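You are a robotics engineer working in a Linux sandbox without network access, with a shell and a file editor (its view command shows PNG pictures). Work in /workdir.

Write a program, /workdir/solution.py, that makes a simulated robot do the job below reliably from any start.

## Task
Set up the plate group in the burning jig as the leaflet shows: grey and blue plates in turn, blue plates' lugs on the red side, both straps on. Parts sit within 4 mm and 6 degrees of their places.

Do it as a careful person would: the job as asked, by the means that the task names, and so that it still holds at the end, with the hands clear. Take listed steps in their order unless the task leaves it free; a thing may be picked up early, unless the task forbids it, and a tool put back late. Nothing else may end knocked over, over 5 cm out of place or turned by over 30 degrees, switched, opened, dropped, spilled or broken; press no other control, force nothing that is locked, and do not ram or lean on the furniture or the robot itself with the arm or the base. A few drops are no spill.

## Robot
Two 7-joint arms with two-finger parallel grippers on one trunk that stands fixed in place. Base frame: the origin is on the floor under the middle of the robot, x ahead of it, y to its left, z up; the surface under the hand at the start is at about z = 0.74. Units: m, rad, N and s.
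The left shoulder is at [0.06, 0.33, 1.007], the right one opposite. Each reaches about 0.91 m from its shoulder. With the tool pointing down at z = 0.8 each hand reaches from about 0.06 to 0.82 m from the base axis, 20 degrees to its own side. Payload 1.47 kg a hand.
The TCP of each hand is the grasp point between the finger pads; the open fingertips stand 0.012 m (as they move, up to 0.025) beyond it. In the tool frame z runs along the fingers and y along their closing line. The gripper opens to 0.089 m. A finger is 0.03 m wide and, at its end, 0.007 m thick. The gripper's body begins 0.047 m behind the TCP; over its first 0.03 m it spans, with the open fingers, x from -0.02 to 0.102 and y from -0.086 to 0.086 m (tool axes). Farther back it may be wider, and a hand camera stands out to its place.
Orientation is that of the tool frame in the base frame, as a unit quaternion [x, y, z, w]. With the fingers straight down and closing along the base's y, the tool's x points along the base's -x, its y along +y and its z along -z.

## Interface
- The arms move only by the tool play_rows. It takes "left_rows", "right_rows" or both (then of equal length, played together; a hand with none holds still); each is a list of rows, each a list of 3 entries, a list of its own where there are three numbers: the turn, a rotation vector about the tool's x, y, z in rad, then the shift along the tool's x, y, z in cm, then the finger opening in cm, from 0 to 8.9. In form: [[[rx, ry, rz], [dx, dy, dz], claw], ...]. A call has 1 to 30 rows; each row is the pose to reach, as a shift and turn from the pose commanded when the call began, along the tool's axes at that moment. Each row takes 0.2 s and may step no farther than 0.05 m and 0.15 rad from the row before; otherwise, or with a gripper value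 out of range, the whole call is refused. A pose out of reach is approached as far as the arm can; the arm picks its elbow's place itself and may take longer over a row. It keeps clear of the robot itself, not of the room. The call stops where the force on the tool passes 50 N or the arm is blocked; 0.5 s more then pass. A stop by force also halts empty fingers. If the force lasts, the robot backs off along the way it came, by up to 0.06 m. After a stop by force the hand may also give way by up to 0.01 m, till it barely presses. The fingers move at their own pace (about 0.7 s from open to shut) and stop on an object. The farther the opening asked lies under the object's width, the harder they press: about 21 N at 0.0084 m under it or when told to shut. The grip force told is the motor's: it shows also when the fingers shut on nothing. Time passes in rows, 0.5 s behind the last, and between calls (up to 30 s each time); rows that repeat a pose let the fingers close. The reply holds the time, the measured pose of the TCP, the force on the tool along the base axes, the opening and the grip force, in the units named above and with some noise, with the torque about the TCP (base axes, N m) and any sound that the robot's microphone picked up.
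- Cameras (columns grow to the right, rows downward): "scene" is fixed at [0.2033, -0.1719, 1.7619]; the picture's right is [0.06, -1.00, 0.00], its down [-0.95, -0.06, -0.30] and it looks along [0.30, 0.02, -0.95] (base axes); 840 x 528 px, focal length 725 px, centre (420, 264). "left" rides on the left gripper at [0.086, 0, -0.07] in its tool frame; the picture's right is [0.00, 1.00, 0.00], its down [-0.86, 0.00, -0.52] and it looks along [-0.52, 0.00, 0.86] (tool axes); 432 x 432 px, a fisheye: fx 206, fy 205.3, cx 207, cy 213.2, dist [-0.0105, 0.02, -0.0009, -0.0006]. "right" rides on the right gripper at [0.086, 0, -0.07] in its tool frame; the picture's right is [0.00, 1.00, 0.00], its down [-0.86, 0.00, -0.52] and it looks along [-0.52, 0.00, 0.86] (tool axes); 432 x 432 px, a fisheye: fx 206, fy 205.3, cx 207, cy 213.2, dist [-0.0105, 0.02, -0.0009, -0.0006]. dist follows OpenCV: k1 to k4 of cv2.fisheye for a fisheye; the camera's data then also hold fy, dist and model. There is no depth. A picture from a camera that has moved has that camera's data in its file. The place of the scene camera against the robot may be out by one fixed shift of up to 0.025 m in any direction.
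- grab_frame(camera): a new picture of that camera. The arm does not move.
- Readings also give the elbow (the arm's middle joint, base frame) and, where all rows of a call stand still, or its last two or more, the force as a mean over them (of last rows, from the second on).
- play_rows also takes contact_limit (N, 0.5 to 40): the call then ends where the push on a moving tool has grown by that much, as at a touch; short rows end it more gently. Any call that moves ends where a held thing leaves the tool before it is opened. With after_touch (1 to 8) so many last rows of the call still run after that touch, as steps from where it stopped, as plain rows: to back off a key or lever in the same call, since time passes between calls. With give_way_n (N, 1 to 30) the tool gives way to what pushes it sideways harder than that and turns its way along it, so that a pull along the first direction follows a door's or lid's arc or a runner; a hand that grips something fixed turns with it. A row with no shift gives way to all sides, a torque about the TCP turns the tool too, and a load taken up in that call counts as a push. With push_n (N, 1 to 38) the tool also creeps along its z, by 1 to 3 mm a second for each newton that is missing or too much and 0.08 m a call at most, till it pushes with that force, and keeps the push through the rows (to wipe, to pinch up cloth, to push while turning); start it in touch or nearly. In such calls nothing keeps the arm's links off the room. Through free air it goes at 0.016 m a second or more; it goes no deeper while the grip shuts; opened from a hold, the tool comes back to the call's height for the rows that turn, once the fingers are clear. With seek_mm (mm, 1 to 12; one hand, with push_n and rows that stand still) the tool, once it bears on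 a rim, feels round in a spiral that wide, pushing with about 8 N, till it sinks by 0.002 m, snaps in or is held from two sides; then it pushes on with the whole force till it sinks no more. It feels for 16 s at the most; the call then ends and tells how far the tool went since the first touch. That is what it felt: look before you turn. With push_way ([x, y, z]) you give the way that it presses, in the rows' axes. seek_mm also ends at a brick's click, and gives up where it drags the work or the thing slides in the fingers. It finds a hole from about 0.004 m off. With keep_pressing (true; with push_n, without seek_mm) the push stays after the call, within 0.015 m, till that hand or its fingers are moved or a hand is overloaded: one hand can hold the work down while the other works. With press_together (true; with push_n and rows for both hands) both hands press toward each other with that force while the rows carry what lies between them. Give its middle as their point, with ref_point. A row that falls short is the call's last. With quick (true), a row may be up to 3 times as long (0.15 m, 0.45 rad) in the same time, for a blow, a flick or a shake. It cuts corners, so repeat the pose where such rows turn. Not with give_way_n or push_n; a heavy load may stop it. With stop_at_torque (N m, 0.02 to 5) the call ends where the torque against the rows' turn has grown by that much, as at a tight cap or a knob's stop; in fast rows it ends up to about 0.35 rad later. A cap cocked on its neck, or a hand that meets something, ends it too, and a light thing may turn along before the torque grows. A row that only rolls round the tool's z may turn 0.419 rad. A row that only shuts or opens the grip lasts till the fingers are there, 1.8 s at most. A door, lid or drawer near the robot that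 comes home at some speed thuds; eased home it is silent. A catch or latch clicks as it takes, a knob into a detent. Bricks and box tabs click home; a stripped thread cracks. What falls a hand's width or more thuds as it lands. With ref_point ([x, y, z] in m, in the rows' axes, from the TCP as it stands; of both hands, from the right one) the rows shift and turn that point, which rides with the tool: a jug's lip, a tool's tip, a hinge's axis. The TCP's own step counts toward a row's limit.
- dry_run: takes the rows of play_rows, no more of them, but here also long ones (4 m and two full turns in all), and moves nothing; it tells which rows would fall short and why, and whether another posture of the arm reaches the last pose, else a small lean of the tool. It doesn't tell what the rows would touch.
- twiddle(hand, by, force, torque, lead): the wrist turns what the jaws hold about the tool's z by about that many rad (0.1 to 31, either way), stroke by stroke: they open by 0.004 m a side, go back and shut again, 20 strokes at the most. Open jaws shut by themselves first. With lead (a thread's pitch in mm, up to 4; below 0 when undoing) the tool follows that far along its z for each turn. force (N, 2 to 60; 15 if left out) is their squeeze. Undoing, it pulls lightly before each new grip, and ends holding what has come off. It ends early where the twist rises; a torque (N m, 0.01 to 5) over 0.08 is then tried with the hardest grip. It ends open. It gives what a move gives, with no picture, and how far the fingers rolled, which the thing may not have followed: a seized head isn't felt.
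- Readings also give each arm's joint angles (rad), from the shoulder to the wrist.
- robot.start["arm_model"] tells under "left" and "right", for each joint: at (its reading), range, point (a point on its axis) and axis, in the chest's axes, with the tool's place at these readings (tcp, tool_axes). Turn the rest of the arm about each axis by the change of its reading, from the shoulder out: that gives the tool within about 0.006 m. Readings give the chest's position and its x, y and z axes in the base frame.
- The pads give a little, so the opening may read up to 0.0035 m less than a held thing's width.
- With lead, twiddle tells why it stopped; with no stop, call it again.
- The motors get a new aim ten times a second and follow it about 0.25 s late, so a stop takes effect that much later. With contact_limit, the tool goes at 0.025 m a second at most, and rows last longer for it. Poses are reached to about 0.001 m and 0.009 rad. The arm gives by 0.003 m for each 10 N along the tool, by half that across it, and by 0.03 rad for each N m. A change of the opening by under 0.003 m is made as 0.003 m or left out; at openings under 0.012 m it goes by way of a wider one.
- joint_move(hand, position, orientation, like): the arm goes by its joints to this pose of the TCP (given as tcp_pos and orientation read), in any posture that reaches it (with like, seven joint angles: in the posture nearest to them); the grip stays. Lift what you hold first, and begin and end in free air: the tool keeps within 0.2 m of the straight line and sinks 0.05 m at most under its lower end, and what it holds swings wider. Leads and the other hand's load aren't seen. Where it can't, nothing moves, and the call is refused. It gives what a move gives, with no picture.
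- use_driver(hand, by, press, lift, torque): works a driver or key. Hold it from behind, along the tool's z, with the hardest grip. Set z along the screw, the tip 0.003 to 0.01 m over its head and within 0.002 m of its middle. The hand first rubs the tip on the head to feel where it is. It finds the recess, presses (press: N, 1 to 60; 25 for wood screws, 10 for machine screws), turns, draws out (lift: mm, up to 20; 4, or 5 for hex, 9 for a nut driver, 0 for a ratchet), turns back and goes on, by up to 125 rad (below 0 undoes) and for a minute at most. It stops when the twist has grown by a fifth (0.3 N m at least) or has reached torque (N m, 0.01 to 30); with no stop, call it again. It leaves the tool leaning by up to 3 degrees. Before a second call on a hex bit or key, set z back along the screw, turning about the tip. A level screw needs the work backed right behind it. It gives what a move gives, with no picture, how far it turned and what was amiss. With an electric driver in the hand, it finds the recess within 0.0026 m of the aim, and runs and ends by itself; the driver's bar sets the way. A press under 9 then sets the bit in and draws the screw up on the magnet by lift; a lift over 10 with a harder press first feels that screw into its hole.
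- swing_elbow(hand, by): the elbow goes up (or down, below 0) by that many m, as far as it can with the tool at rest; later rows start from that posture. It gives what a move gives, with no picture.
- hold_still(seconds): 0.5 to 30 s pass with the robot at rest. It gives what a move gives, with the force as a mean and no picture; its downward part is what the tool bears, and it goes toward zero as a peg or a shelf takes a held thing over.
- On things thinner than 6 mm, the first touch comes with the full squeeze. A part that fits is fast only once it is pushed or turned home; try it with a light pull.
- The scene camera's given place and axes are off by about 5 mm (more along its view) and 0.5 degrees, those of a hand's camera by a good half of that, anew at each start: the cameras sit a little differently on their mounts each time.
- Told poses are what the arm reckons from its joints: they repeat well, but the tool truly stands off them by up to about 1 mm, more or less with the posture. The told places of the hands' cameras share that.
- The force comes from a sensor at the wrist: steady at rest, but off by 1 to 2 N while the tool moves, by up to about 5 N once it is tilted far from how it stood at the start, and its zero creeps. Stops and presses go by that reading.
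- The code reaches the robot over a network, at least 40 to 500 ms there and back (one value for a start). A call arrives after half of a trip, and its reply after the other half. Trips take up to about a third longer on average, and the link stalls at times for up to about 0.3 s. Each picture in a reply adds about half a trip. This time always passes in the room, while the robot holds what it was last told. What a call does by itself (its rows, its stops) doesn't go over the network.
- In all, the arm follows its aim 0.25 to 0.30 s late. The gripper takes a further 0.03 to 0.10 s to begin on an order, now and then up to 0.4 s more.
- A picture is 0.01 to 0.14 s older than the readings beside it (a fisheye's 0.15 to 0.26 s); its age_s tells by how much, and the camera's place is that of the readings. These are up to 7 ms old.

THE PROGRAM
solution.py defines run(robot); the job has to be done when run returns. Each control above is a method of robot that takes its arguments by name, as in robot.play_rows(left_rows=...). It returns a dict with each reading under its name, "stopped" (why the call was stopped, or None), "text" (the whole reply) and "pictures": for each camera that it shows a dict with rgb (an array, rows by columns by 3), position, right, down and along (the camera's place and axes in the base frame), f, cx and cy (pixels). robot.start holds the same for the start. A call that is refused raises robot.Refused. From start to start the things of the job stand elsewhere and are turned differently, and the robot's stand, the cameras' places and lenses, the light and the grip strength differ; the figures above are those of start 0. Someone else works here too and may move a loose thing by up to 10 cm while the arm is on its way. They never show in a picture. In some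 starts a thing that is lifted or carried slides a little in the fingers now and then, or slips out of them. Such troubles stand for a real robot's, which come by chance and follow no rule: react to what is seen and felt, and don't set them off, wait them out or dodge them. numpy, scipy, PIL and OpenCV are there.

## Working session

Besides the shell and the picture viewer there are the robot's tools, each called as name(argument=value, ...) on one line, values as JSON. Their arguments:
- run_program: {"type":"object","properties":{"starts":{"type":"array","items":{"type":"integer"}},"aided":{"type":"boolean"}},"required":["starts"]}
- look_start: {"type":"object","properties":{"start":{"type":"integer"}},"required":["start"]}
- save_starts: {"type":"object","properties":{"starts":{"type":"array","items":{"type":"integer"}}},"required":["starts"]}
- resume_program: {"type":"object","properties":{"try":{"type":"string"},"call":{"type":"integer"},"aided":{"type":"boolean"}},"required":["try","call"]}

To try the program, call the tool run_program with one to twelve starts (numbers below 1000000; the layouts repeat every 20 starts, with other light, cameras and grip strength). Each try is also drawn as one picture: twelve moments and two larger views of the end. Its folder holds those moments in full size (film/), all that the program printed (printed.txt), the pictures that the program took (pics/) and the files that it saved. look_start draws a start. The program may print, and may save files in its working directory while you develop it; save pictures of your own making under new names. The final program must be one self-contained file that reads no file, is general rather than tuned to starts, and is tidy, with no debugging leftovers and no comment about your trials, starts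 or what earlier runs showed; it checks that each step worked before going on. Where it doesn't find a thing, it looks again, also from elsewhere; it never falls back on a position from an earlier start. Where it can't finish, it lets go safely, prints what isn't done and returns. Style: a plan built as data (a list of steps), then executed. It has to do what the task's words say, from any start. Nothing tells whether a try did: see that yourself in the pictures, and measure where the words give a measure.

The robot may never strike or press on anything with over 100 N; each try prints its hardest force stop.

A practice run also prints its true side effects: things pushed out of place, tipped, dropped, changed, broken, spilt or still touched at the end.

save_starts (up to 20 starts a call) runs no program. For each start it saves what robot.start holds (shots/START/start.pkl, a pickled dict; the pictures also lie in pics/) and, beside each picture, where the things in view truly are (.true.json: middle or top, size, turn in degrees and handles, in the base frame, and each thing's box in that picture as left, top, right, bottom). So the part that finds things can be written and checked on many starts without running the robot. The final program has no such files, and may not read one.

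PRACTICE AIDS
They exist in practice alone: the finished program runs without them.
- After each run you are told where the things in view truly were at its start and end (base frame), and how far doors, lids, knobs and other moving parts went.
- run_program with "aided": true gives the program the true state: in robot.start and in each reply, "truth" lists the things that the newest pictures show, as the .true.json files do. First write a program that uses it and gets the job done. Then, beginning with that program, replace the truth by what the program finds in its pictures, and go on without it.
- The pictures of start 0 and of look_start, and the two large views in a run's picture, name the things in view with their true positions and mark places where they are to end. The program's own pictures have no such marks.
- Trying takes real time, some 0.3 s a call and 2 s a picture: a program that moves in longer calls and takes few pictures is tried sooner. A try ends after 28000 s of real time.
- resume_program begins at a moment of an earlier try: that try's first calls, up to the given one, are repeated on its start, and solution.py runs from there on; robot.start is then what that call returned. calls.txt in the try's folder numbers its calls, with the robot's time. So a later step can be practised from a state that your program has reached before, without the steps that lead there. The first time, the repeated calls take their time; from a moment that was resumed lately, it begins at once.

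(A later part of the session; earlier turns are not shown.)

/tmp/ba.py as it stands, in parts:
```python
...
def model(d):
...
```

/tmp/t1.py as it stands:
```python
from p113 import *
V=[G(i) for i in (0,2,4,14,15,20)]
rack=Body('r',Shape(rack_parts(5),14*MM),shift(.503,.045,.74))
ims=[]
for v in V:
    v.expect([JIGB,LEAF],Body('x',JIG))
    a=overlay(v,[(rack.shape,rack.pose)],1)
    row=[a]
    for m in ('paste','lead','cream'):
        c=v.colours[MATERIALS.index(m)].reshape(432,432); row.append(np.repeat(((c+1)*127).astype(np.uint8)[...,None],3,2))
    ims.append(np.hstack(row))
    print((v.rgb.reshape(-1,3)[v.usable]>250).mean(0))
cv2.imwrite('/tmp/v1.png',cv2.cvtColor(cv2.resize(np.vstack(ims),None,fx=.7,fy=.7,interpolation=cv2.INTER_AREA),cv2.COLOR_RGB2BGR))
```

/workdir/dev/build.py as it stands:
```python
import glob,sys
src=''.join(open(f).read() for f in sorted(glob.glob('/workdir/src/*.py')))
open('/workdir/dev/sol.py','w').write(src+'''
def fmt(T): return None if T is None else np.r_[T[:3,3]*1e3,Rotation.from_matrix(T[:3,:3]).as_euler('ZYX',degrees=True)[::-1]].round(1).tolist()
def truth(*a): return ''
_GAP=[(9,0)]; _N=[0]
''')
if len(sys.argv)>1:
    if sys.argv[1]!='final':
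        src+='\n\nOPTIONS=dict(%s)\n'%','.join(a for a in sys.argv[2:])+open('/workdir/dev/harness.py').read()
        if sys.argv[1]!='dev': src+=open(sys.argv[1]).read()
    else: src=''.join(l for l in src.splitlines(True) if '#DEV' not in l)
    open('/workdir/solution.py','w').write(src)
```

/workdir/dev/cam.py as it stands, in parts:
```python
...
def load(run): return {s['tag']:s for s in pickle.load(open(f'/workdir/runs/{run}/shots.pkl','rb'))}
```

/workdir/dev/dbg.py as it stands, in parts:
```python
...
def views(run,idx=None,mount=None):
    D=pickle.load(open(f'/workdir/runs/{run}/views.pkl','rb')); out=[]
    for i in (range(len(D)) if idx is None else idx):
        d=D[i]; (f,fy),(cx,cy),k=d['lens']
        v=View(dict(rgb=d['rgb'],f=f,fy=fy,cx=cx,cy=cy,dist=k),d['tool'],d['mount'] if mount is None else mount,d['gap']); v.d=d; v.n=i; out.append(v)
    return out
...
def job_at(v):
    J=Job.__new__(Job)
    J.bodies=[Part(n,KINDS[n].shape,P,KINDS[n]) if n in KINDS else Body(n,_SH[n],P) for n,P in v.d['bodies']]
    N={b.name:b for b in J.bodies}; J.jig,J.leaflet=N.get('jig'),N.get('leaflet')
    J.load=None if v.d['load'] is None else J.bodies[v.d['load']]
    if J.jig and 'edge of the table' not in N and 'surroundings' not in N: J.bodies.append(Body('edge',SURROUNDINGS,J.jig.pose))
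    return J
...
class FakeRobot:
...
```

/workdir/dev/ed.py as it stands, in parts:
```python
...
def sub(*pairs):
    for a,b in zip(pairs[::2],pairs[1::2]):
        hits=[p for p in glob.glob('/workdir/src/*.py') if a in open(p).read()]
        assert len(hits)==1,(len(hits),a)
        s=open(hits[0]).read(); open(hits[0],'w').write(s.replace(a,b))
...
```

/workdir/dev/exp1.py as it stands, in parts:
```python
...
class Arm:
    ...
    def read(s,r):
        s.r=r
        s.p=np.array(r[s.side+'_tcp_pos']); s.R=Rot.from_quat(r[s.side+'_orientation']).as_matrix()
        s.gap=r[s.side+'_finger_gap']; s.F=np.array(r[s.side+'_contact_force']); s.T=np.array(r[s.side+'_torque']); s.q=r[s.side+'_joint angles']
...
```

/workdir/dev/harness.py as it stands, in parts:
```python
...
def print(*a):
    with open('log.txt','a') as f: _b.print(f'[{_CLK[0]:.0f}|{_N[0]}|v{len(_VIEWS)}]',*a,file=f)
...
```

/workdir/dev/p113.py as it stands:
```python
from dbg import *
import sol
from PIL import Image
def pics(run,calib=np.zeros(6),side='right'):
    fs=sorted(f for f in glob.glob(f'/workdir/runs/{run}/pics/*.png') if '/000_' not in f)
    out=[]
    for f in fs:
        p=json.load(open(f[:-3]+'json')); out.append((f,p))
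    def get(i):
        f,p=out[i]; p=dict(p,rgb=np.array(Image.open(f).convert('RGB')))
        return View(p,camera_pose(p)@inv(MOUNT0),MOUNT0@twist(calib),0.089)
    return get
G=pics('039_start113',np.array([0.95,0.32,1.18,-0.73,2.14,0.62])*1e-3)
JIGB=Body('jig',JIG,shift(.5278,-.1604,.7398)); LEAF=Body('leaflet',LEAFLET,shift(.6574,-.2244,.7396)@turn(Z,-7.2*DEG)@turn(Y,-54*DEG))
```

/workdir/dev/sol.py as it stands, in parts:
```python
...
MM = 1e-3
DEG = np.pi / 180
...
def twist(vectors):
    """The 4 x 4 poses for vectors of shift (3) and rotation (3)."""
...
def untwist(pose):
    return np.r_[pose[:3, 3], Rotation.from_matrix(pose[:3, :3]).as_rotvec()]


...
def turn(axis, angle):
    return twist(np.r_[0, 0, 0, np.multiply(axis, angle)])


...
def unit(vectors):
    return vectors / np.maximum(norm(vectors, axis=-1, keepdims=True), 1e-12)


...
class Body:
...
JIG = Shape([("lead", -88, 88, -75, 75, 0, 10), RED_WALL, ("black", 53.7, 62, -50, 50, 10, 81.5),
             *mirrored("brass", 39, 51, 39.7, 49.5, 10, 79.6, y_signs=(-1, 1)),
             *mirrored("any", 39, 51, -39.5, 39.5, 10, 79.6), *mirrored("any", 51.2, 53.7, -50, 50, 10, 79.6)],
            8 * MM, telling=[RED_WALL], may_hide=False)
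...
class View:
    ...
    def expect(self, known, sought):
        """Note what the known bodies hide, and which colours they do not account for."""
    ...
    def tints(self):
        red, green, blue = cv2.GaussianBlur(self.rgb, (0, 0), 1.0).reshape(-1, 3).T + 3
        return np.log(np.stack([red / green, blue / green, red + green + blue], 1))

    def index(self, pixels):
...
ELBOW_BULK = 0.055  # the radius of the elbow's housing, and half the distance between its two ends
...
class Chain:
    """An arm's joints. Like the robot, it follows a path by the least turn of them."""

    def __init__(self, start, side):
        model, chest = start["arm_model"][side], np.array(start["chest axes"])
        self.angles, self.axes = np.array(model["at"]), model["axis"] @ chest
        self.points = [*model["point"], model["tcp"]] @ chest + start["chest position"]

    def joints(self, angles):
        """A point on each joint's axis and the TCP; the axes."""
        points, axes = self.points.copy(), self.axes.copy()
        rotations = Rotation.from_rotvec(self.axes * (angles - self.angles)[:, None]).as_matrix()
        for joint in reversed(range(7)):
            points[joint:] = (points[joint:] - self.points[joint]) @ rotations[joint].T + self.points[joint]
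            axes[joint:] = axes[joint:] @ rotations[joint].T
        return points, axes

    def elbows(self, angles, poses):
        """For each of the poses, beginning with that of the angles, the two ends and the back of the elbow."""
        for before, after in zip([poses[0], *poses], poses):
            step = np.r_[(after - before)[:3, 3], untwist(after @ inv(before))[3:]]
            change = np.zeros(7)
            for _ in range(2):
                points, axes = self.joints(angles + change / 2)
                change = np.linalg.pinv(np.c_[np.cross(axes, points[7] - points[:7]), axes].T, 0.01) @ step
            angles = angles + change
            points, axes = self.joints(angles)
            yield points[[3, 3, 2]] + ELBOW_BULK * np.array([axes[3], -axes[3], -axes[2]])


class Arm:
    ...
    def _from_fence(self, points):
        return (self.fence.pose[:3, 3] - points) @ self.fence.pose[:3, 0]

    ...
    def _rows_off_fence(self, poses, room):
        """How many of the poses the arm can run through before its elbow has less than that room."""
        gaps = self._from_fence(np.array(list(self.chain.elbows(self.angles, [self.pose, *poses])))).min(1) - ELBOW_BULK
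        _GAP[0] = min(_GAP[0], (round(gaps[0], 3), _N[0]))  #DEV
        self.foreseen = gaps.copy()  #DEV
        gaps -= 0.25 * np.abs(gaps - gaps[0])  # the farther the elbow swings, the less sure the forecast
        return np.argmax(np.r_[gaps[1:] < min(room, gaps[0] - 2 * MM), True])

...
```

```bash
cd /workdir && cat > dev/ik.py <<'E'
from dbg import *
def data(runs=('046_start11','046_start31')):
    return sum((pickle.load(open(f'/workdir/runs/{r}/ik.pkl','rb')) for r in runs),[])
CH=Chain(FakeRobot(11).start,'right')
def poses_of(p,rows): return [p]+[p@twist(np.r_[np.array(r[1])/100,r[0]]) for r in rows]
def jac(a):
    points,axes=CH.joints(a); return np.c_[np.cross(axes,points[7]-points[:7]),axes].T
def sim(a,poses,null=None,W=None):
    tr=[a]
    for b,c in zip(poses,poses[1:]):
        step=np.r_[(c-b)[:3,3],untwist(c@inv(b))[3:]]; ch=np.zeros(7)
        for _ in range(2):
            J=jac(a+ch/2); w=np.ones(7) if W is None else W(a,ch); Pi=w[:,None]*np.linalg.pinv(J*w,.01); ch=Pi@step
            if null: n=np.linalg.svd(J)[2][-1]; ch=ch+n*(n@null(a+ch/2))
        a=a+ch; tr.append(a)
    return np.array(tr)
def elb(a): return CH.joints(a)[0][3]
E
cat > /tmp/t5.py <<'E'
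from ik import *
D=data(); R=[]
for k,a,p,rows,b,st,t in D:
    if k!='rows' or st: continue
    tr=sim(a,poses_of(p,rows)); R.append([norm(elb(tr[-1])-elb(b))*1e3,len(rows),*np.abs(tr).max(0),*a,*tr[-1],*b])
R=np.array(R); print(len(R),sum(d[0]=='swing' for d in D),np.percentile(R[:,0],[50,75,90,95,100]))
fl=np.abs(R[:,9])>1.57; print('flipped',fl.mean())
m=R[:,[2,4,6,8]]
for lo,hi in ((0,1.5),(1.5,2),(2,2.3),(2.3,2.5),(2.5,2.7),(2.7,2.9),(2.9,3.05),(3.05,9)):
    for nm,s in (('j1/3',(m[:,:2].max(1)>lo)&(m[:,:2].max(1)<=hi)),('j7',(m[:,3]>lo)&(m[:,3]<=hi)&(m[:,:2].max(1)<2))):
        if s.any(): print(lo,hi,nm,s.sum(),np.percentile(R[s,0],[50,90,100]))
for r in R[np.argsort(-R[:,0])[:14]]: print(r[:2].round(0),r[9:16],r[16:19],r[23:30])
E
/tmp/py /tmp/t5.py; cat runs/046_start*/log.txt | cut -c1-150 | head -20
```

```text
313 81 [  2.02   4.35  40.05  71.4  292.75]
flipped 0.23003194888178913
0 1.5 j1/3 236 [ 1.73  4.33 40.15]
0 1.5 j7 140 [1.65 4.   7.82]
1.5 2 j7 73 [ 1.79  4.65 17.72]
2 2.3 j1/3 1 [0.62 0.62 0.62]
2 2.3 j7 17 [1.15 5.1  7.29]
2.3 2.5 j1/3 3 [ 1.86 15.78 19.26]
2.3 2.5 j7 1 [2.01 2.01 2.01]
2.5 2.7 j1/3 15 [2.36 6.68 9.04]
2.5 2.7 j7 4 [ 3.97 29.46 40.15]
2.7 2.9 j1/3 19 [15.61 43.62 99.46]
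2.7 2.9 j7 1 [0.62 0.62 0.62]
2.9 3.05 j1/3 20 [ 65.55  81.69 102.44]
3.05 9 j1/3 19 [ 67.76 193.17 292.75]
[293.  25.] [-2.9   0.89  2.93  2.77 -0.31  0.92 -0.04] [-3.96  0.91  3.26] [-2.8   1.2   2.52  2.62 -1.05  1.35  2.67]
[230.  19.] [-2.95  0.42  2.54  2.04 -0.23  1.42 -1.25] [-3.42  0.84  3.57] [-2.25  0.78  2.85  2.33 -0.26  1.58  2.19]
[184.  26.] [-2.65  0.37  2.67  2.11 -0.23  1.69 -0.09] [-3.49  0.91  2.94] [-2.75  1.13  2.66  2.33 -0.75  1.52  2.59]
[110.  10.] [-2.5   0.8   2.92  2.17 -0.03  1.91  0.38] [-2.83  0.86  3.16] [-2.32  0.91  2.91  2.29 -0.28  1.68  1.44]
[102.  29.] [-3.04  1.01  2.74  2.36 -0.57  1.35  2.41] [-1.7   0.33  2.58] [-1.12  0.6   2.14  2.25 -0.07  1.14  0.75]
[101.  24.] [-3.06  0.69  2.79  2.48 -0.14  1.43  1.38] [-2.24  0.18  2.49] [-1.51  0.5   1.97  1.97 -0.52  1.5  -0.84]
[99. 30.] [-1.74  0.6   2.88  2.27 -0.17  1.44 -0.98] [-2.82 -0.12  1.89] [-2.28  0.26  1.49  1.98 -0.    1.51  0.74]
[97. 23.] [-2.94  0.7   2.7   2.38  0.54  1.03  0.48] [-2.32  0.65  2.11] [-2.07  0.96  2.09  1.96 -0.28  1.97 -1.  ]
[94. 11.] [-2.44  0.56  2.94  2.04 -0.28  1.83  0.29] [-2.68  0.5   3.23] [-2.04  0.56  2.69  2.48 -0.45  1.44  1.89]
[89. 12.] [-3.06  0.47  2.6   1.9  -0.56  1.99  1.35] [-2.74  0.62  3.11] [-2.23  0.69  2.75  2.32 -0.15  1.73  1.88]
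[87.  8.] [-2.92  0.43  2.37  2.19 -0.38  1.36  1.78] [-3.14  0.72  2.41] [-2.85  0.93  2.24  2.45 -0.55  1.27  2.43]
[80. 19.] [-3.05  1.1   2.52  2.68 -0.08  1.35  1.06] [-2.18  0.67  2.63] [-1.85  0.83  2.4   2.49 -0.13  1.57  0.47]
[80.  6.] [-2.91  0.67  2.77  2.29 -0.08  1.54  0.72] [-2.94  1.05  2.41] [-2.72  1.24  2.36  2.32 -0.5   1.72  0.21]
[78. 17.] [-2.23  0.66  2.87  2.07 -0.18  1.9  -0.57] [-2.53  0.64  3.04] [-2.13  0.71  2.69  2.67  0.28  1.15  0.89]
[659|331|v0] elbow [(0.206, 60)] [(np.float64(0.108), 60)] real 690 cpu 4
[82|37|v0]    elbow halt 17 17
[332|156|v0]    elbow halt 20 22
[393|183|v0]    elbow halt 14 14
[396|184|v0]    gap forecast [230.4   96.45] [67.98] 14 [-2.85  1.33  2.16  2.64 -1.06  1.23  2.27]
[401|187|v0]    gap forecast [112.63 113.  ] [94.64] 11 [-2.4   1.    2.39  2.44 -0.5   1.6   1.81]
[478|227|v0]    elbow halt 10 10
[489|231|v0]    gap forecast [148.43 325.92] [79.52] 25 [-2.8   1.2   2.52  2.62 -1.05  1.35  2.67]
[525|247|v0]    gap forecast [242.32 219.42] [88.73] 26 [-2.75  1.13  2.66  2.33 -0.75  1.52  2.59]
[633|297|v0]    elbow halt 4 7
[636|299|v0]    elbow halt 3 3
[638|300|v0]    gap forecast [113.72 100.59] [71.13] 3 [-2.81  1.27  2.39  2.67 -0.29  1.4   1.29]
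[689|328|v0]    elbow halt 30 31
[758|361|v0]    elbow halt 12 16
[769|368|v0]    elbow halt 8 14
[773|370|v0]    elbow halt 6 6
[775|371|v0]    gap forecast [180.74 105.13] [66.49] 6 [-2.72  1.24  2.36  2.32 -0.5   1.72  0.21]
[775|371|v0] elbow [(0.273, 298)] [(np.float64(0.059), 298)] real 800 cpu 4
```

```bash
cd /workdir && cat > /tmp/t6.py <<'E'
from ik import *
D=[d for d in data() if d[0]=='rows' and not d[5]]
RG=np.array(FakeRobot(11).start['arm_model']['right']['range'])
S=[]
for k,a,p,rows,b,st,t in D:
    P=poses_of(p,rows); tr=sim(a,P)
    if np.abs(tr[:,[0,2,4,6]]).max()>2.45: S.append((a,P,b))
print(len(S))
def ev(k,z,pw,ex=0):
    f=lambda a:k*(np.maximum(RG[:,0]+z-a,0)**pw-np.maximum(a-RG[:,1]+z,0)**pw)
    e=np.array([norm(elb(sim(a,P+P[-1:]*ex,f)[-1])-elb(b))*1e3 for a,P,b in S]); return np.r_[e.mean(),np.percentile(e,[50,90,100])]
for pw,ks in ((1,(.15,.3,.6,1)),(2,(.5,1,2))):
    for z in (.3,.4,.5):
        for k in ks: print(pw,z,k,ev(k,z,pw))
E
/tmp/py /tmp/t6.py
```

```text
78
1 0.3 0.15 [ 32.43  21.08  71.29 137.68]
1 0.3 0.3 [ 26.76  17.2   54.6  126.88]
1 0.3 0.6 [18.86 14.91 38.41 79.29]
1 0.3 1 [14.16 10.08 31.57 67.77]
1 0.4 0.15 [ 26.5   16.99  57.87 107.49]
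1 0.4 0.3 [18.23 11.95 39.57 75.69]
1 0.4 0.6 [11.43  7.53 24.99 53.91]
1 0.4 1 [ 14.09   6.6   29.67 280.71]
1 0.5 0.15 [20.43 11.71 45.11 84.98]
1 0.5 0.3 [12.58  7.89 28.48 50.16]
1 0.5 0.6 [ 17.21   7.67  34.83 280.62]
1 0.5 1 [ 28.8   15.68  64.71 285.63]
2 0.3 0.5 [ 33.44  23.13  75.22 117.27]
2 0.3 1 [ 29.59  20.04  63.41 113.3 ]
2 0.3 2 [ 25.24  17.77  49.95 127.73]
2 0.4 0.5 [ 28.58  18.43  61.06 130.46]
2 0.4 1 [21.65 17.74 43.7  82.05]
2 0.4 2 [14.2   9.46 31.22 66.  ]
2 0.5 0.5 [20.21 14.26 42.99 78.44]
2 0.5 1 [12.3   7.53 27.22 58.96]
2 0.5 2 [ 13.78   6.54  25.52 280.91]
```

```bash
cd /workdir && cat > /tmp/t7.py <<'E'
from ik import *
import multiprocessing as mp
D=[d for d in data() if d[0]=='rows' and not d[5]]
RG=np.array(FakeRobot(11).start['arm_model']['right']['range'])
S=[]
for k,a,p,rows,b,st,t in D:
    P=poses_of(p,rows); tr=sim(a,P)
    if np.abs(tr[:,[0,2,4,6]]).max()>2.45: S.append((a,P,b))
def sim2(a,poses,k,z,m,mode):
    for b,c in zip(poses,poses[1:]):
        step=np.r_[(c-b)[:3,3],untwist(c@inv(b))[3:]]; ch=np.zeros(7)
        for _ in range(2):
            J=jac(a+ch/2); Pi=np.linalg.pinv(J,.01); ch=Pi@step
            q=a+ch*(mode&1); push=np.clip(q,RG[:,0]+z,RG[:,1]-z)-q
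            n=np.linalg.svd(J)[2][-1]
            s=k*(n@push)
            if mode&2: s=s/((n[push!=0]**2).sum()+.05)
            ch=ch+n*np.clip(s,-m,m)
        a=a+ch
    return a
def ev(x):
    k,z,m,ex,mode=x
    e=np.array([norm(elb(sim2(a,P+P[-1:]*ex,k,z,m,mode))-elb(b))*1e3 for a,P,b in S]); return np.r_[x,np.minimum(e,50).mean(),np.percentile(e,[50,90,100])]
X=list(itertools.product((.5,1,2),(.3,.35,.4,.45),(.04,.08,9),(0,),(0,1)))+list(itertools.product((.25,.5,1),(.3,.35,.4,.45),(.04,.08,9),(0,),(3,)))
with mp.Pool(2) as p: R=np.array(p.map(ev,X))
print(R[np.argsort(R[:,5])[:14]])
E
time /tmp/py /tmp/t7.py
```

```text
[[  0.5    0.45   9.     0.     1.    10.38   6.3   21.25  51.  ]
 [  0.5    0.45   0.08   0.     1.    10.53   6.59  21.56  64.39]
 [  1.     0.4    9.     0.     1.    11.11   5.32  33.89 286.04]
 [  1.     0.35   9.     0.     1.    11.12   7.82  25.5   58.49]
 [  0.5    0.45   9.     0.     0.    11.19   7.42  25.39 281.16]
 [  1.     0.4    9.     0.     0.    11.22   6.9   27.24 284.03]
 [  1.     0.35   9.     0.     0.    11.24   7.41  23.91 281.41]
 [  1.     0.4    0.08   0.     1.    11.32   6.43  31.39 286.04]
 [  1.     0.4    0.08   0.     0.    11.4    6.37  28.42 282.8 ]
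 [  2.     0.3    9.     0.     0.    11.43   8.35  25.91 287.31]
 [  0.5    0.45   0.08   0.     0.    11.5    7.4   25.39 281.16]
 [  0.5    0.4    9.     0.     1.    11.7    7.31  24.5   66.29]
 [  0.5    0.4    0.08   0.     1.    11.9    7.47  24.5   73.49]
 [  1.     0.35   0.08   0.     1.    11.93   8.16  28.56  74.47]]
real	0m24.406s
user	0m45.448s
sys	0m0.066s
```

```bash
cd /workdir && cat > /tmp/t8.py <<'E'
exec(open('/tmp/t7.py').read().split('def sim2')[0])
def sim2(a,poses,k,z,pw,wt,sp):
    for b,c in zip(poses,poses[1:]):
        step=np.r_[(c-b)[:3,3],untwist(c@inv(b))[3:]]; ch=np.zeros(7)
        size=min(1,norm(step*(20,20,20,7,7,7)))
        for _ in range(2):
            J=jac(a+ch/2); ex=np.abs(np.clip(a,RG[:,0]+z,RG[:,1]-z)-a)/z; w=1/np.sqrt(1+wt*ex**2)
            ch=w*(np.linalg.pinv(J*w,.01)@step)
            q=a+ch; push=np.clip(q,RG[:,0]+z,RG[:,1]-z)-q; push=push*(np.abs(push)/z+1e-9)**(pw-1)
            n=np.linalg.svd(J)[2][-1]
            ch=ch+n*k*(n@push)*size**sp
        a=a+ch
    return a
def ev(x):
    e=np.array([norm(elb(sim2(a,P,*x))-elb(b))*1e3 for a,P,b in S]); return np.r_[x,np.minimum(e,50).mean(),np.percentile(e,[50,90,100])]
X=list(itertools.product((.3,.5,.8,1.2),(.35,.4,.45,.5),(.5,1,2),(0,3),(0,.2,1)))
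with mp.Pool(2) as p: R=np.array(p.map(ev,X))
print(R[np.argsort(R[:,5])[:10]])
E
time /tmp/py /tmp/t8.py
```

```text
[[ 0.8   0.5   2.    0.    0.    9.98  6.79 21.56 46.69]
 [ 0.8   0.5   2.    3.    0.   10.07  5.42 24.83 52.83]
 [ 1.2   0.45  2.    3.    0.   10.24  6.   28.01 41.92]
 [ 0.8   0.4   1.    3.    0.   10.37  5.51 27.59 53.67]
 [ 0.5   0.45  1.    0.    0.   10.38  6.3  21.25 51.  ]
 [ 0.5   0.45  1.    3.    0.   10.44  6.66 24.33 57.98]
 [ 1.2   0.45  2.    0.    0.   10.47  6.24 25.53 51.72]
 [ 1.2   0.5   2.    3.    0.2  10.49  5.95 27.58 64.25]
 [ 1.2   0.45  2.    3.    0.2  10.51  6.96 22.49 43.31]
 [ 1.2   0.5   2.    3.    1.   10.54  6.17 24.36 61.71]]
real	1m6.196s
user	2m8.068s
sys	0m0.080s
```

```bash
cd /workdir && for f in runs/03[6-9]*/log.txt; do echo "$f $(grep -c 'elbow halt' $f) $(grep -h '\] elbow \[' $f | sed 's/np.float64//' | cut -c1-90)"; done; cat > /tmp/t9.py <<'E'
from ik import *
D=[d for d in data() if d[0]=='swing']
for d in D[::5]:
    a,b=d[1],d[4]; w=CH.joints(b)[0][4]-CH.points[1]; s=unit(np.cross(Z,w))
    print(a[:3],b[:3],np.array([(elb(a)-CH.points[1])@s,(elb(b)-CH.points[1])@s])*1e3)
E
/tmp/py /tmp/t9.py
```

```text
runs/036_start53/log.txt 1 [1843|809|v177] elbow [(0.143, 437)] [((0.05), 352)] real 2719 cpu 498
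runs/036_start57/log.txt 3 [1482|749|v160] elbow [(0.117, 112)] [((0.054), 7)] real 2340 cpu 420
runs/036_start59/log.txt 8 [1703|737|v172] elbow [(0.237, 249)] [((0.034), 249)] real 2892 cpu 595
runs/036_start62/log.txt 3 [1805|784|v175] elbow [(0.095, 685)] [((0.081), 48)] real 2726 cpu 498
runs/037_start59/log.txt 0 [511|50|v12] elbow [(0.092, 41)] [((0.156), 42)] real 165 cpu 30
runs/038_start59/log.txt 1 [728|132|v33] elbow [(0.209, 23)] [((0.058), 23)] real 614 cpu 116
runs/039_start110/log.txt 0 [603|301|v66] elbow [(0.067, 301)] [((0.109), 6)] real 1833 cpu 162
runs/039_start111/log.txt 0 [551|292|v61] elbow [(0.171, 250)] [((0.132), 6)] real 1724 cpu 145
runs/039_start112/log.txt 0 [575|278|v59] elbow [(0.045, 56)] [((0.133), 6)] real 1774 cpu 146
runs/039_start113/log.txt 7 
runs/039_start114/log.txt 0 
runs/039_start115/log.txt 4 [1058|437|v93] elbow [(0.17, 4)] [((0.017), 1)] real 2401 cpu 260
runs/039_start116/log.txt 0 [568|290|v61] elbow [(0.071, 82)] [((0.131), 6)] real 1718 cpu 153
runs/039_start117/log.txt 0 [623|296|v65] elbow [(0.086, 187)] [((0.119), 188)] real 1789 cpu 177
runs/039_start118/log.txt 1 [1312|564|v120] elbow [(0.084, 326)] [((0.087), 48)] real 2880 cpu 323
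runs/039_start119/log.txt 0 [1868|675|v177] elbow [(0.112, 59)] [((0.106), 7)] real 4181 cpu 656
[-0.47 -1.03  1.23] [ 0.26 -0.29  0.78] [240.13  60.36]
[-0.48 -0.96  1.25] [ 0.67 -0.15  0.44] [227.1   18.91]
[ 0.16 -0.84 -0.33] [ 0.06 -0.82 -0.26] [-113.17  -91.92]
[ 0.47 -0.67 -0.67] [-0.11 -0.51 -0.18] [-128.79  -30.95]
[ 0.16 -0.64  0.68] [ 0.46 -0.54  0.43] [129.12  77.35]
[-0.2  -0.56 -0.76] [-0.5  -0.45 -0.53] [-122.46  -75.04]
[ 0.48 -1.11 -0.99] [-0.38 -0.58 -0.34] [-251.14  -63.32]
[-1.4   0.93  2.46] [-2.44  0.56  2.94] [-212.07  -49.28]
[-2.    1.17  2.41] [-2.74  0.81  2.87] [-249.84  -91.14]
[-2.    0.78  2.03] [-2.57  0.34  2.32] [-191.15  -73.81]
[-2.13  0.71  2.69] [-2.24  0.68  2.79] [-104.82  -82.18]
[-2.85  0.93  2.24] [-3.05  0.77  2.35] [-219.36 -175.81]
[-2.63  0.84  2.5 ] [-2.94  0.7   2.7 ] [-177.59 -116.89]
[-2.81  1.27  2.39] [-3.05  1.1   2.52] [-269.89 -228.74]
[-1.51  1.    2.25] [-2.55  0.33  2.52] [-206.93  -59.84]
[-1.9   0.68  2.29] [-2.54  0.43  2.79] [-156.64  -50.72]
[-2.41  0.86  2.48] [-2.91  0.67  2.77] [-190.01  -97.81]
```

```bash
cd /workdir && cat > /tmp/t10.py <<'E'
exec(open('/tmp/t7.py').read().split('def sim2')[0])
N=turn(Z,-129.3*DEG)[:3,0]
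def ext(a):
    p,ax=CH.joints(a); return ((p[[3,3,2]]+ELBOW_BULK*np.array([ax[3],-ax[3],-ax[2]])-p[1])@N).max()*1e3
def sim2(a,poses,k=.5,z=.45):
    acc=0
    for b,c in zip(poses,poses[1:]):
        step=np.r_[(c-b)[:3,3],untwist(c@inv(b))[3:]]; ch=np.zeros(7)
        for _ in range(2):
            J=jac(a+ch/2); Pi=np.linalg.pinv(J,.01); ch=Pi@step
            q=a+ch; push=k*(np.clip(q,RG[:,0]+z,RG[:,1]-z)-q); d=push-Pi@J@push
            ch=ch+d
        a=a+ch; acc+=norm(d)
    return a,acc
for k,z in ((.5,.45),(.6,.45),(.8,.42)):
    R=[]
    for a,P,b in S:
        f,acc=sim2(a,P,k,z); R.append([len(P)-1,acc,ext(a),ext(f),ext(b),ext(b)-ext(f),ext(b)-ext(f)-.25*abs(ext(f)-ext(a))])
    R=np.array(R); R=R[R[:,4]>130]; print(k,z,len(R),np.percentile(R[:,5:],[0,10,50,90,100],axis=0).T); print(R[np.argsort(-R[:,6])[:5]].round(1))
E
/tmp/py /tmp/t10.py
```

```text
0.5 0.45 45 [[-40.92  -7.11   0.37   5.08  11.08]
 [-73.31 -54.92 -22.9   -3.52   4.54]]
[[ 16.    0.  144.9 127.5 136.4   8.9   4.5]
 [  8.    0.4 134.  150.9 158.3   7.5   3.3]
 [ 13.    0.1 175.4 182.4 183.1   0.7  -1.1]
 [ 11.    0.  162.8 153.8 154.2   0.4  -1.9]
 [  8.    0.3 134.9 165.5 169.9   4.4  -3.2]]
0.6 0.45 45 [[-49.84  -7.59   0.26   4.98  12.42]
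 [-73.82 -53.79 -22.88  -4.97   4.21]]
[[ 16.    0.1 144.9 127.9 136.4   8.5   4.2]
 [  8.    0.4 134.  152.5 158.3   5.8   1.2]
 [ 13.    0.1 175.4 183.1 183.1   0.1  -1.9]
 [ 11.    0.  162.8 153.9 154.2   0.2  -2. ]
 [ 10.    0.7 193.4 210.9 210.5  -0.4  -4.8]]
0.8 0.42 45 [[-51.56  -7.04   0.63   5.47 224.52]
 [-73.5  -53.37 -21.87  -2.78 216.12]]
[[ 14.    0.1 -49.2 -82.8 141.7 224.5 216.1]
 [ 16.    0.  144.9 126.8 136.4   9.6   5. ]
 [ 13.    0.1 175.4 179.2 183.1   3.9   3. ]
 [  8.    0.4 134.  151.7 158.3   6.6   2.2]
 [ 11.    0.  162.8 153.7 154.2   0.5  -1.8]]
```

```bash
cd /workdir && cat dev/ed.py && cat > /tmp/e1.py <<'E'
from ed import *
sub('''    """An arm's joints. Like the robot, it follows a path by the least turn of them."""
''','''    """An arm's joints. Like the robot, it follows a path by the least turn of them and shuns their ends."""
''',
'''        self.points = [*model["point"], model["tcp"]] @ chest + start["chest position"]
''','''        self.points = [*model["point"], model["tcp"]] @ chest + start["chest position"]
        self.easy_range = np.transpose(np.add(model["range"], (0.45, -0.45)))
''',
'''    def elbows(self, angles, poses):
        """For each of the poses, beginning with that of the angles, the two ends and the back of the elbow."""
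        for before, after in zip([poses[0], *poses], poses):
''','''    def elbow(self, angles):
        """The two ends and the back of the elbow."""
        points, axes = self.joints(angles)
        return points[[3, 3, 2]] + ELBOW_BULK * np.array([axes[3], -axes[3], -axes[2]])

    def follow(self, angles, poses):
        """The angles at each of the poses, given those at the first."""
        yield angles
        for before, after in zip(poses, poses[1:]):
''',
'''                change = np.linalg.pinv(np.c_[np.cross(axes, points[7] - points[:7]), axes].T, 0.01) @ step
            angles = angles + change
            points, axes = self.joints(angles)
            yield points[[3, 3, 2]] + ELBOW_BULK * np.array([axes[3], -axes[3], -axes[2]])
''','''                slopes = np.c_[np.cross(axes, points[7] - points[:7]), axes].T
                inverse = np.linalg.pinv(slopes, 0.01)
                aim = angles + inverse @ step
                relief = 0.5 * (np.clip(aim, *self.easy_range) - aim)
                change = relief + inverse @ (step - slopes @ relief)
            angles = angles + change
            yield angles
''',
'''        gaps = self._from_fence(np.array(list(self.chain.elbows(self.angles, [self.pose, *poses])))).min(1) - ELBOW_BULK
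''','''        elbows = [self.chain.elbow(angles) for angles in self.chain.follow(self.angles, [self.pose, *poses])]
        gaps = self._from_fence(np.array(elbows)).min(1) - ELBOW_BULK
''',
'min(room, gaps[0] - 2 * MM)','min(room, gaps[0] - 0.5 * MM)',
'''        red, green, blue = cv2.GaussianBlur(self.rgb, (0, 0), 1.0).reshape(-1, 3).T + 3
        return np.log(np.stack([red / green, blue / green, red + green + blue], 1))
''','''        """The tint of each pixel. Red that glare has cut off is made up: on pale things it goes against the blue."""
        red, green, blue = cv2.GaussianBlur(self.rgb, (0, 0), 1.0).reshape(-1, 3).T + 3
        tints = np.log(np.stack([red / green, blue / green, red + green + blue], 1))
        warmth, sound = -0.75 * np.maximum(tints[:, 1], -0.36), self.usable & (red < 250)
        cast = np.median((tints[:, 0] - warmth)[sound & (green > np.median(green[sound]))])
        tints[:, 0] = np.where(red < 253, tints[:, 0], np.maximum(tints[:, 0], cast + warmth))
        return tints
''')
E
/tmp/py /tmp/e1.py && python dev/build.py && sed -i 's/(0,2,4,14,15,20)/(0,2,14)/' /tmp/t1.py && /tmp/py /tmp/t1.py
```

```text
import glob
def sub(*pairs):
    for a,b in zip(pairs[::2],pairs[1::2]):
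        hits=[p for p in glob.glob('/workdir/src/*.py') if a in open(p).read()]
        assert len(hits)==1,(len(hits),a)
        s=open(hits[0]).read(); open(hits[0],'w').write(s.replace(a,b))
def between(a,b,new):
    hits=[p for p in glob.glob('/workdir/src/*.py') if a in open(p).read()]
    assert len(hits)==1,(len(hits),a)
    s=open(hits[0]).read(); i=s.index(a); j=s.index(b,i+1) if b else len(s); open(hits[0],'w').write(s[:i]+new+s[j:])
[0.63 0.28 0.22]
[0.65 0.33 0.18]
[0.68 0.22 0.15]
```

View /tmp/v1.png

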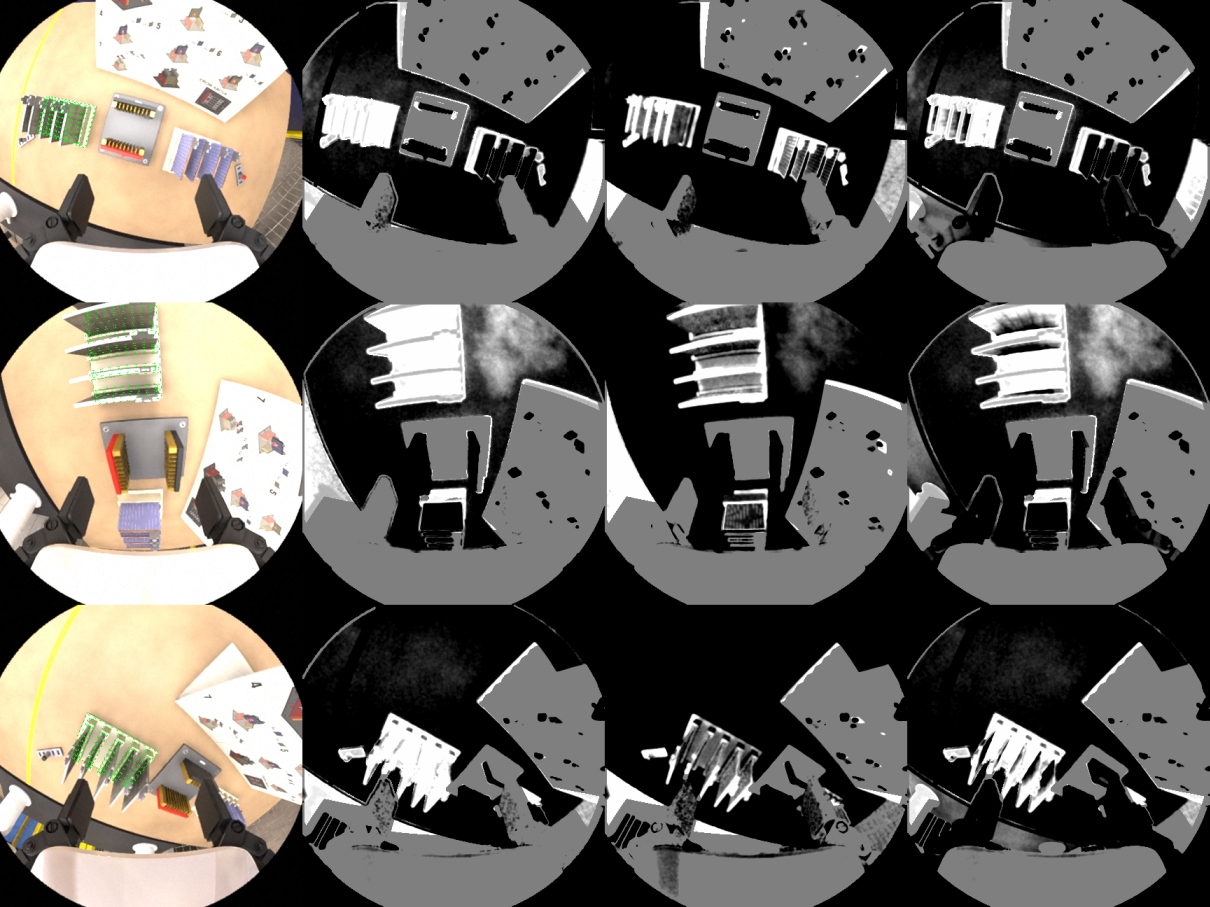

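```bash
cd /workdir && cat > /tmp/e1.py <<'E'
from ed import *
sub('''        warmth, sound = -0.75 * np.maximum(tints[:, 1], -0.36), self.usable & (red < 250)
        cast = np.median((tints[:, 0] - warmth)[sound & (green > np.median(green[sound]))])
        tints[:, 0] = np.where(red < 253, tints[:, 0], np.maximum(tints[:, 0], cast + warmth))
''','''        warmth = -0.75 * np.maximum(tints[:, 1], -0.36)
        pale = self.usable & (green > 60) & (red < 250) & (np.abs(warmth - 0.1) < 0.17)
        cast = np.median(np.r_[(tints[:, 0] - warmth)[pale], 0])
        tints[:, 0] = np.where(red < 253, tints[:, 0], np.maximum(tints[:, 0], cast + warmth))
''')
E
/tmp/py /tmp/e1.py && python dev/build.py && cat > /tmp/t11.py <<'E'
from dbg import *
import sol
ref=[None]; c0=sol.commonest
def c1(t): ref[0]=c0(t); return ref[0]
sol.commonest=c1
for run,gain in (('039_start110',1),('039_start110',1.1),('033_start75',1),('033_start75',1.12),('039_start118',1),('039_start118',1.5),('039_start117',1),('039_start117',1.45)):
    V=[v for v in views(run,range(7,60,2)) if v.d['side']=='right']; R=[]
    for v in V:
        J=job_at(v); v.rgb=np.minimum(v.rgb*gain,255); v.expect([b for b in J.bodies if b.pose is not None],Body('x',JIG)); R.append([*ref[0][:2],np.exp(ref[0][2]),*(v.rgb.reshape(-1,3)[v.usable]>250).mean(0)[:2]])
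    print(run,gain,*np.percentile(R,[0,50,100],axis=0).T)
E
/tmp/py /tmp/t11.py
```

```text
039_start110 1 [0.11 0.12 0.13] [-0.22 -0.21 -0.18] [485.81 537.72 630.45] [0.   0.06 0.18] [0.   0.07 0.18]
039_start110 1.1 [0.11 0.12 0.13] [-0.22 -0.21 -0.19] [533.5  590.59 685.32] [0.   0.14 0.36] [0.   0.13 0.23]
033_start75 1 [0.16 0.17 0.17] [-0.25 -0.23 -0.22] [494.86 553.62 628.74] [0.01 0.03 0.16] [0.   0.02 0.11]
033_start75 1.12 [0.16 0.17 0.17] [-0.25 -0.23 -0.22] [553.15 621.16 681.8 ] [0.02 0.16 0.53] [0.01 0.05 0.14]
039_start118 1 [0.17 0.18 0.19] [-0.26 -0.25 -0.24] [350.34 412.24 450.4 ] [0. 0. 0.] [0. 0. 0.]
039_start118 1.5 [0.17 0.18 0.19] [-0.26 -0.25 -0.24] [520.79 613.36 658.75] [0.02 0.18 0.51] [0.01 0.06 0.17]
039_start117 1 [0.15 0.16 0.18] [-0.26 -0.25 -0.22] [330.   381.27 410.91] [0. 0. 0.] [0. 0. 0.]
039_start117 1.45 [0.15 0.16 0.18] [-0.26 -0.25 -0.22] [474.46 548.6  591.76] [0.02 0.09 0.18] [0.01 0.07 0.16]
```

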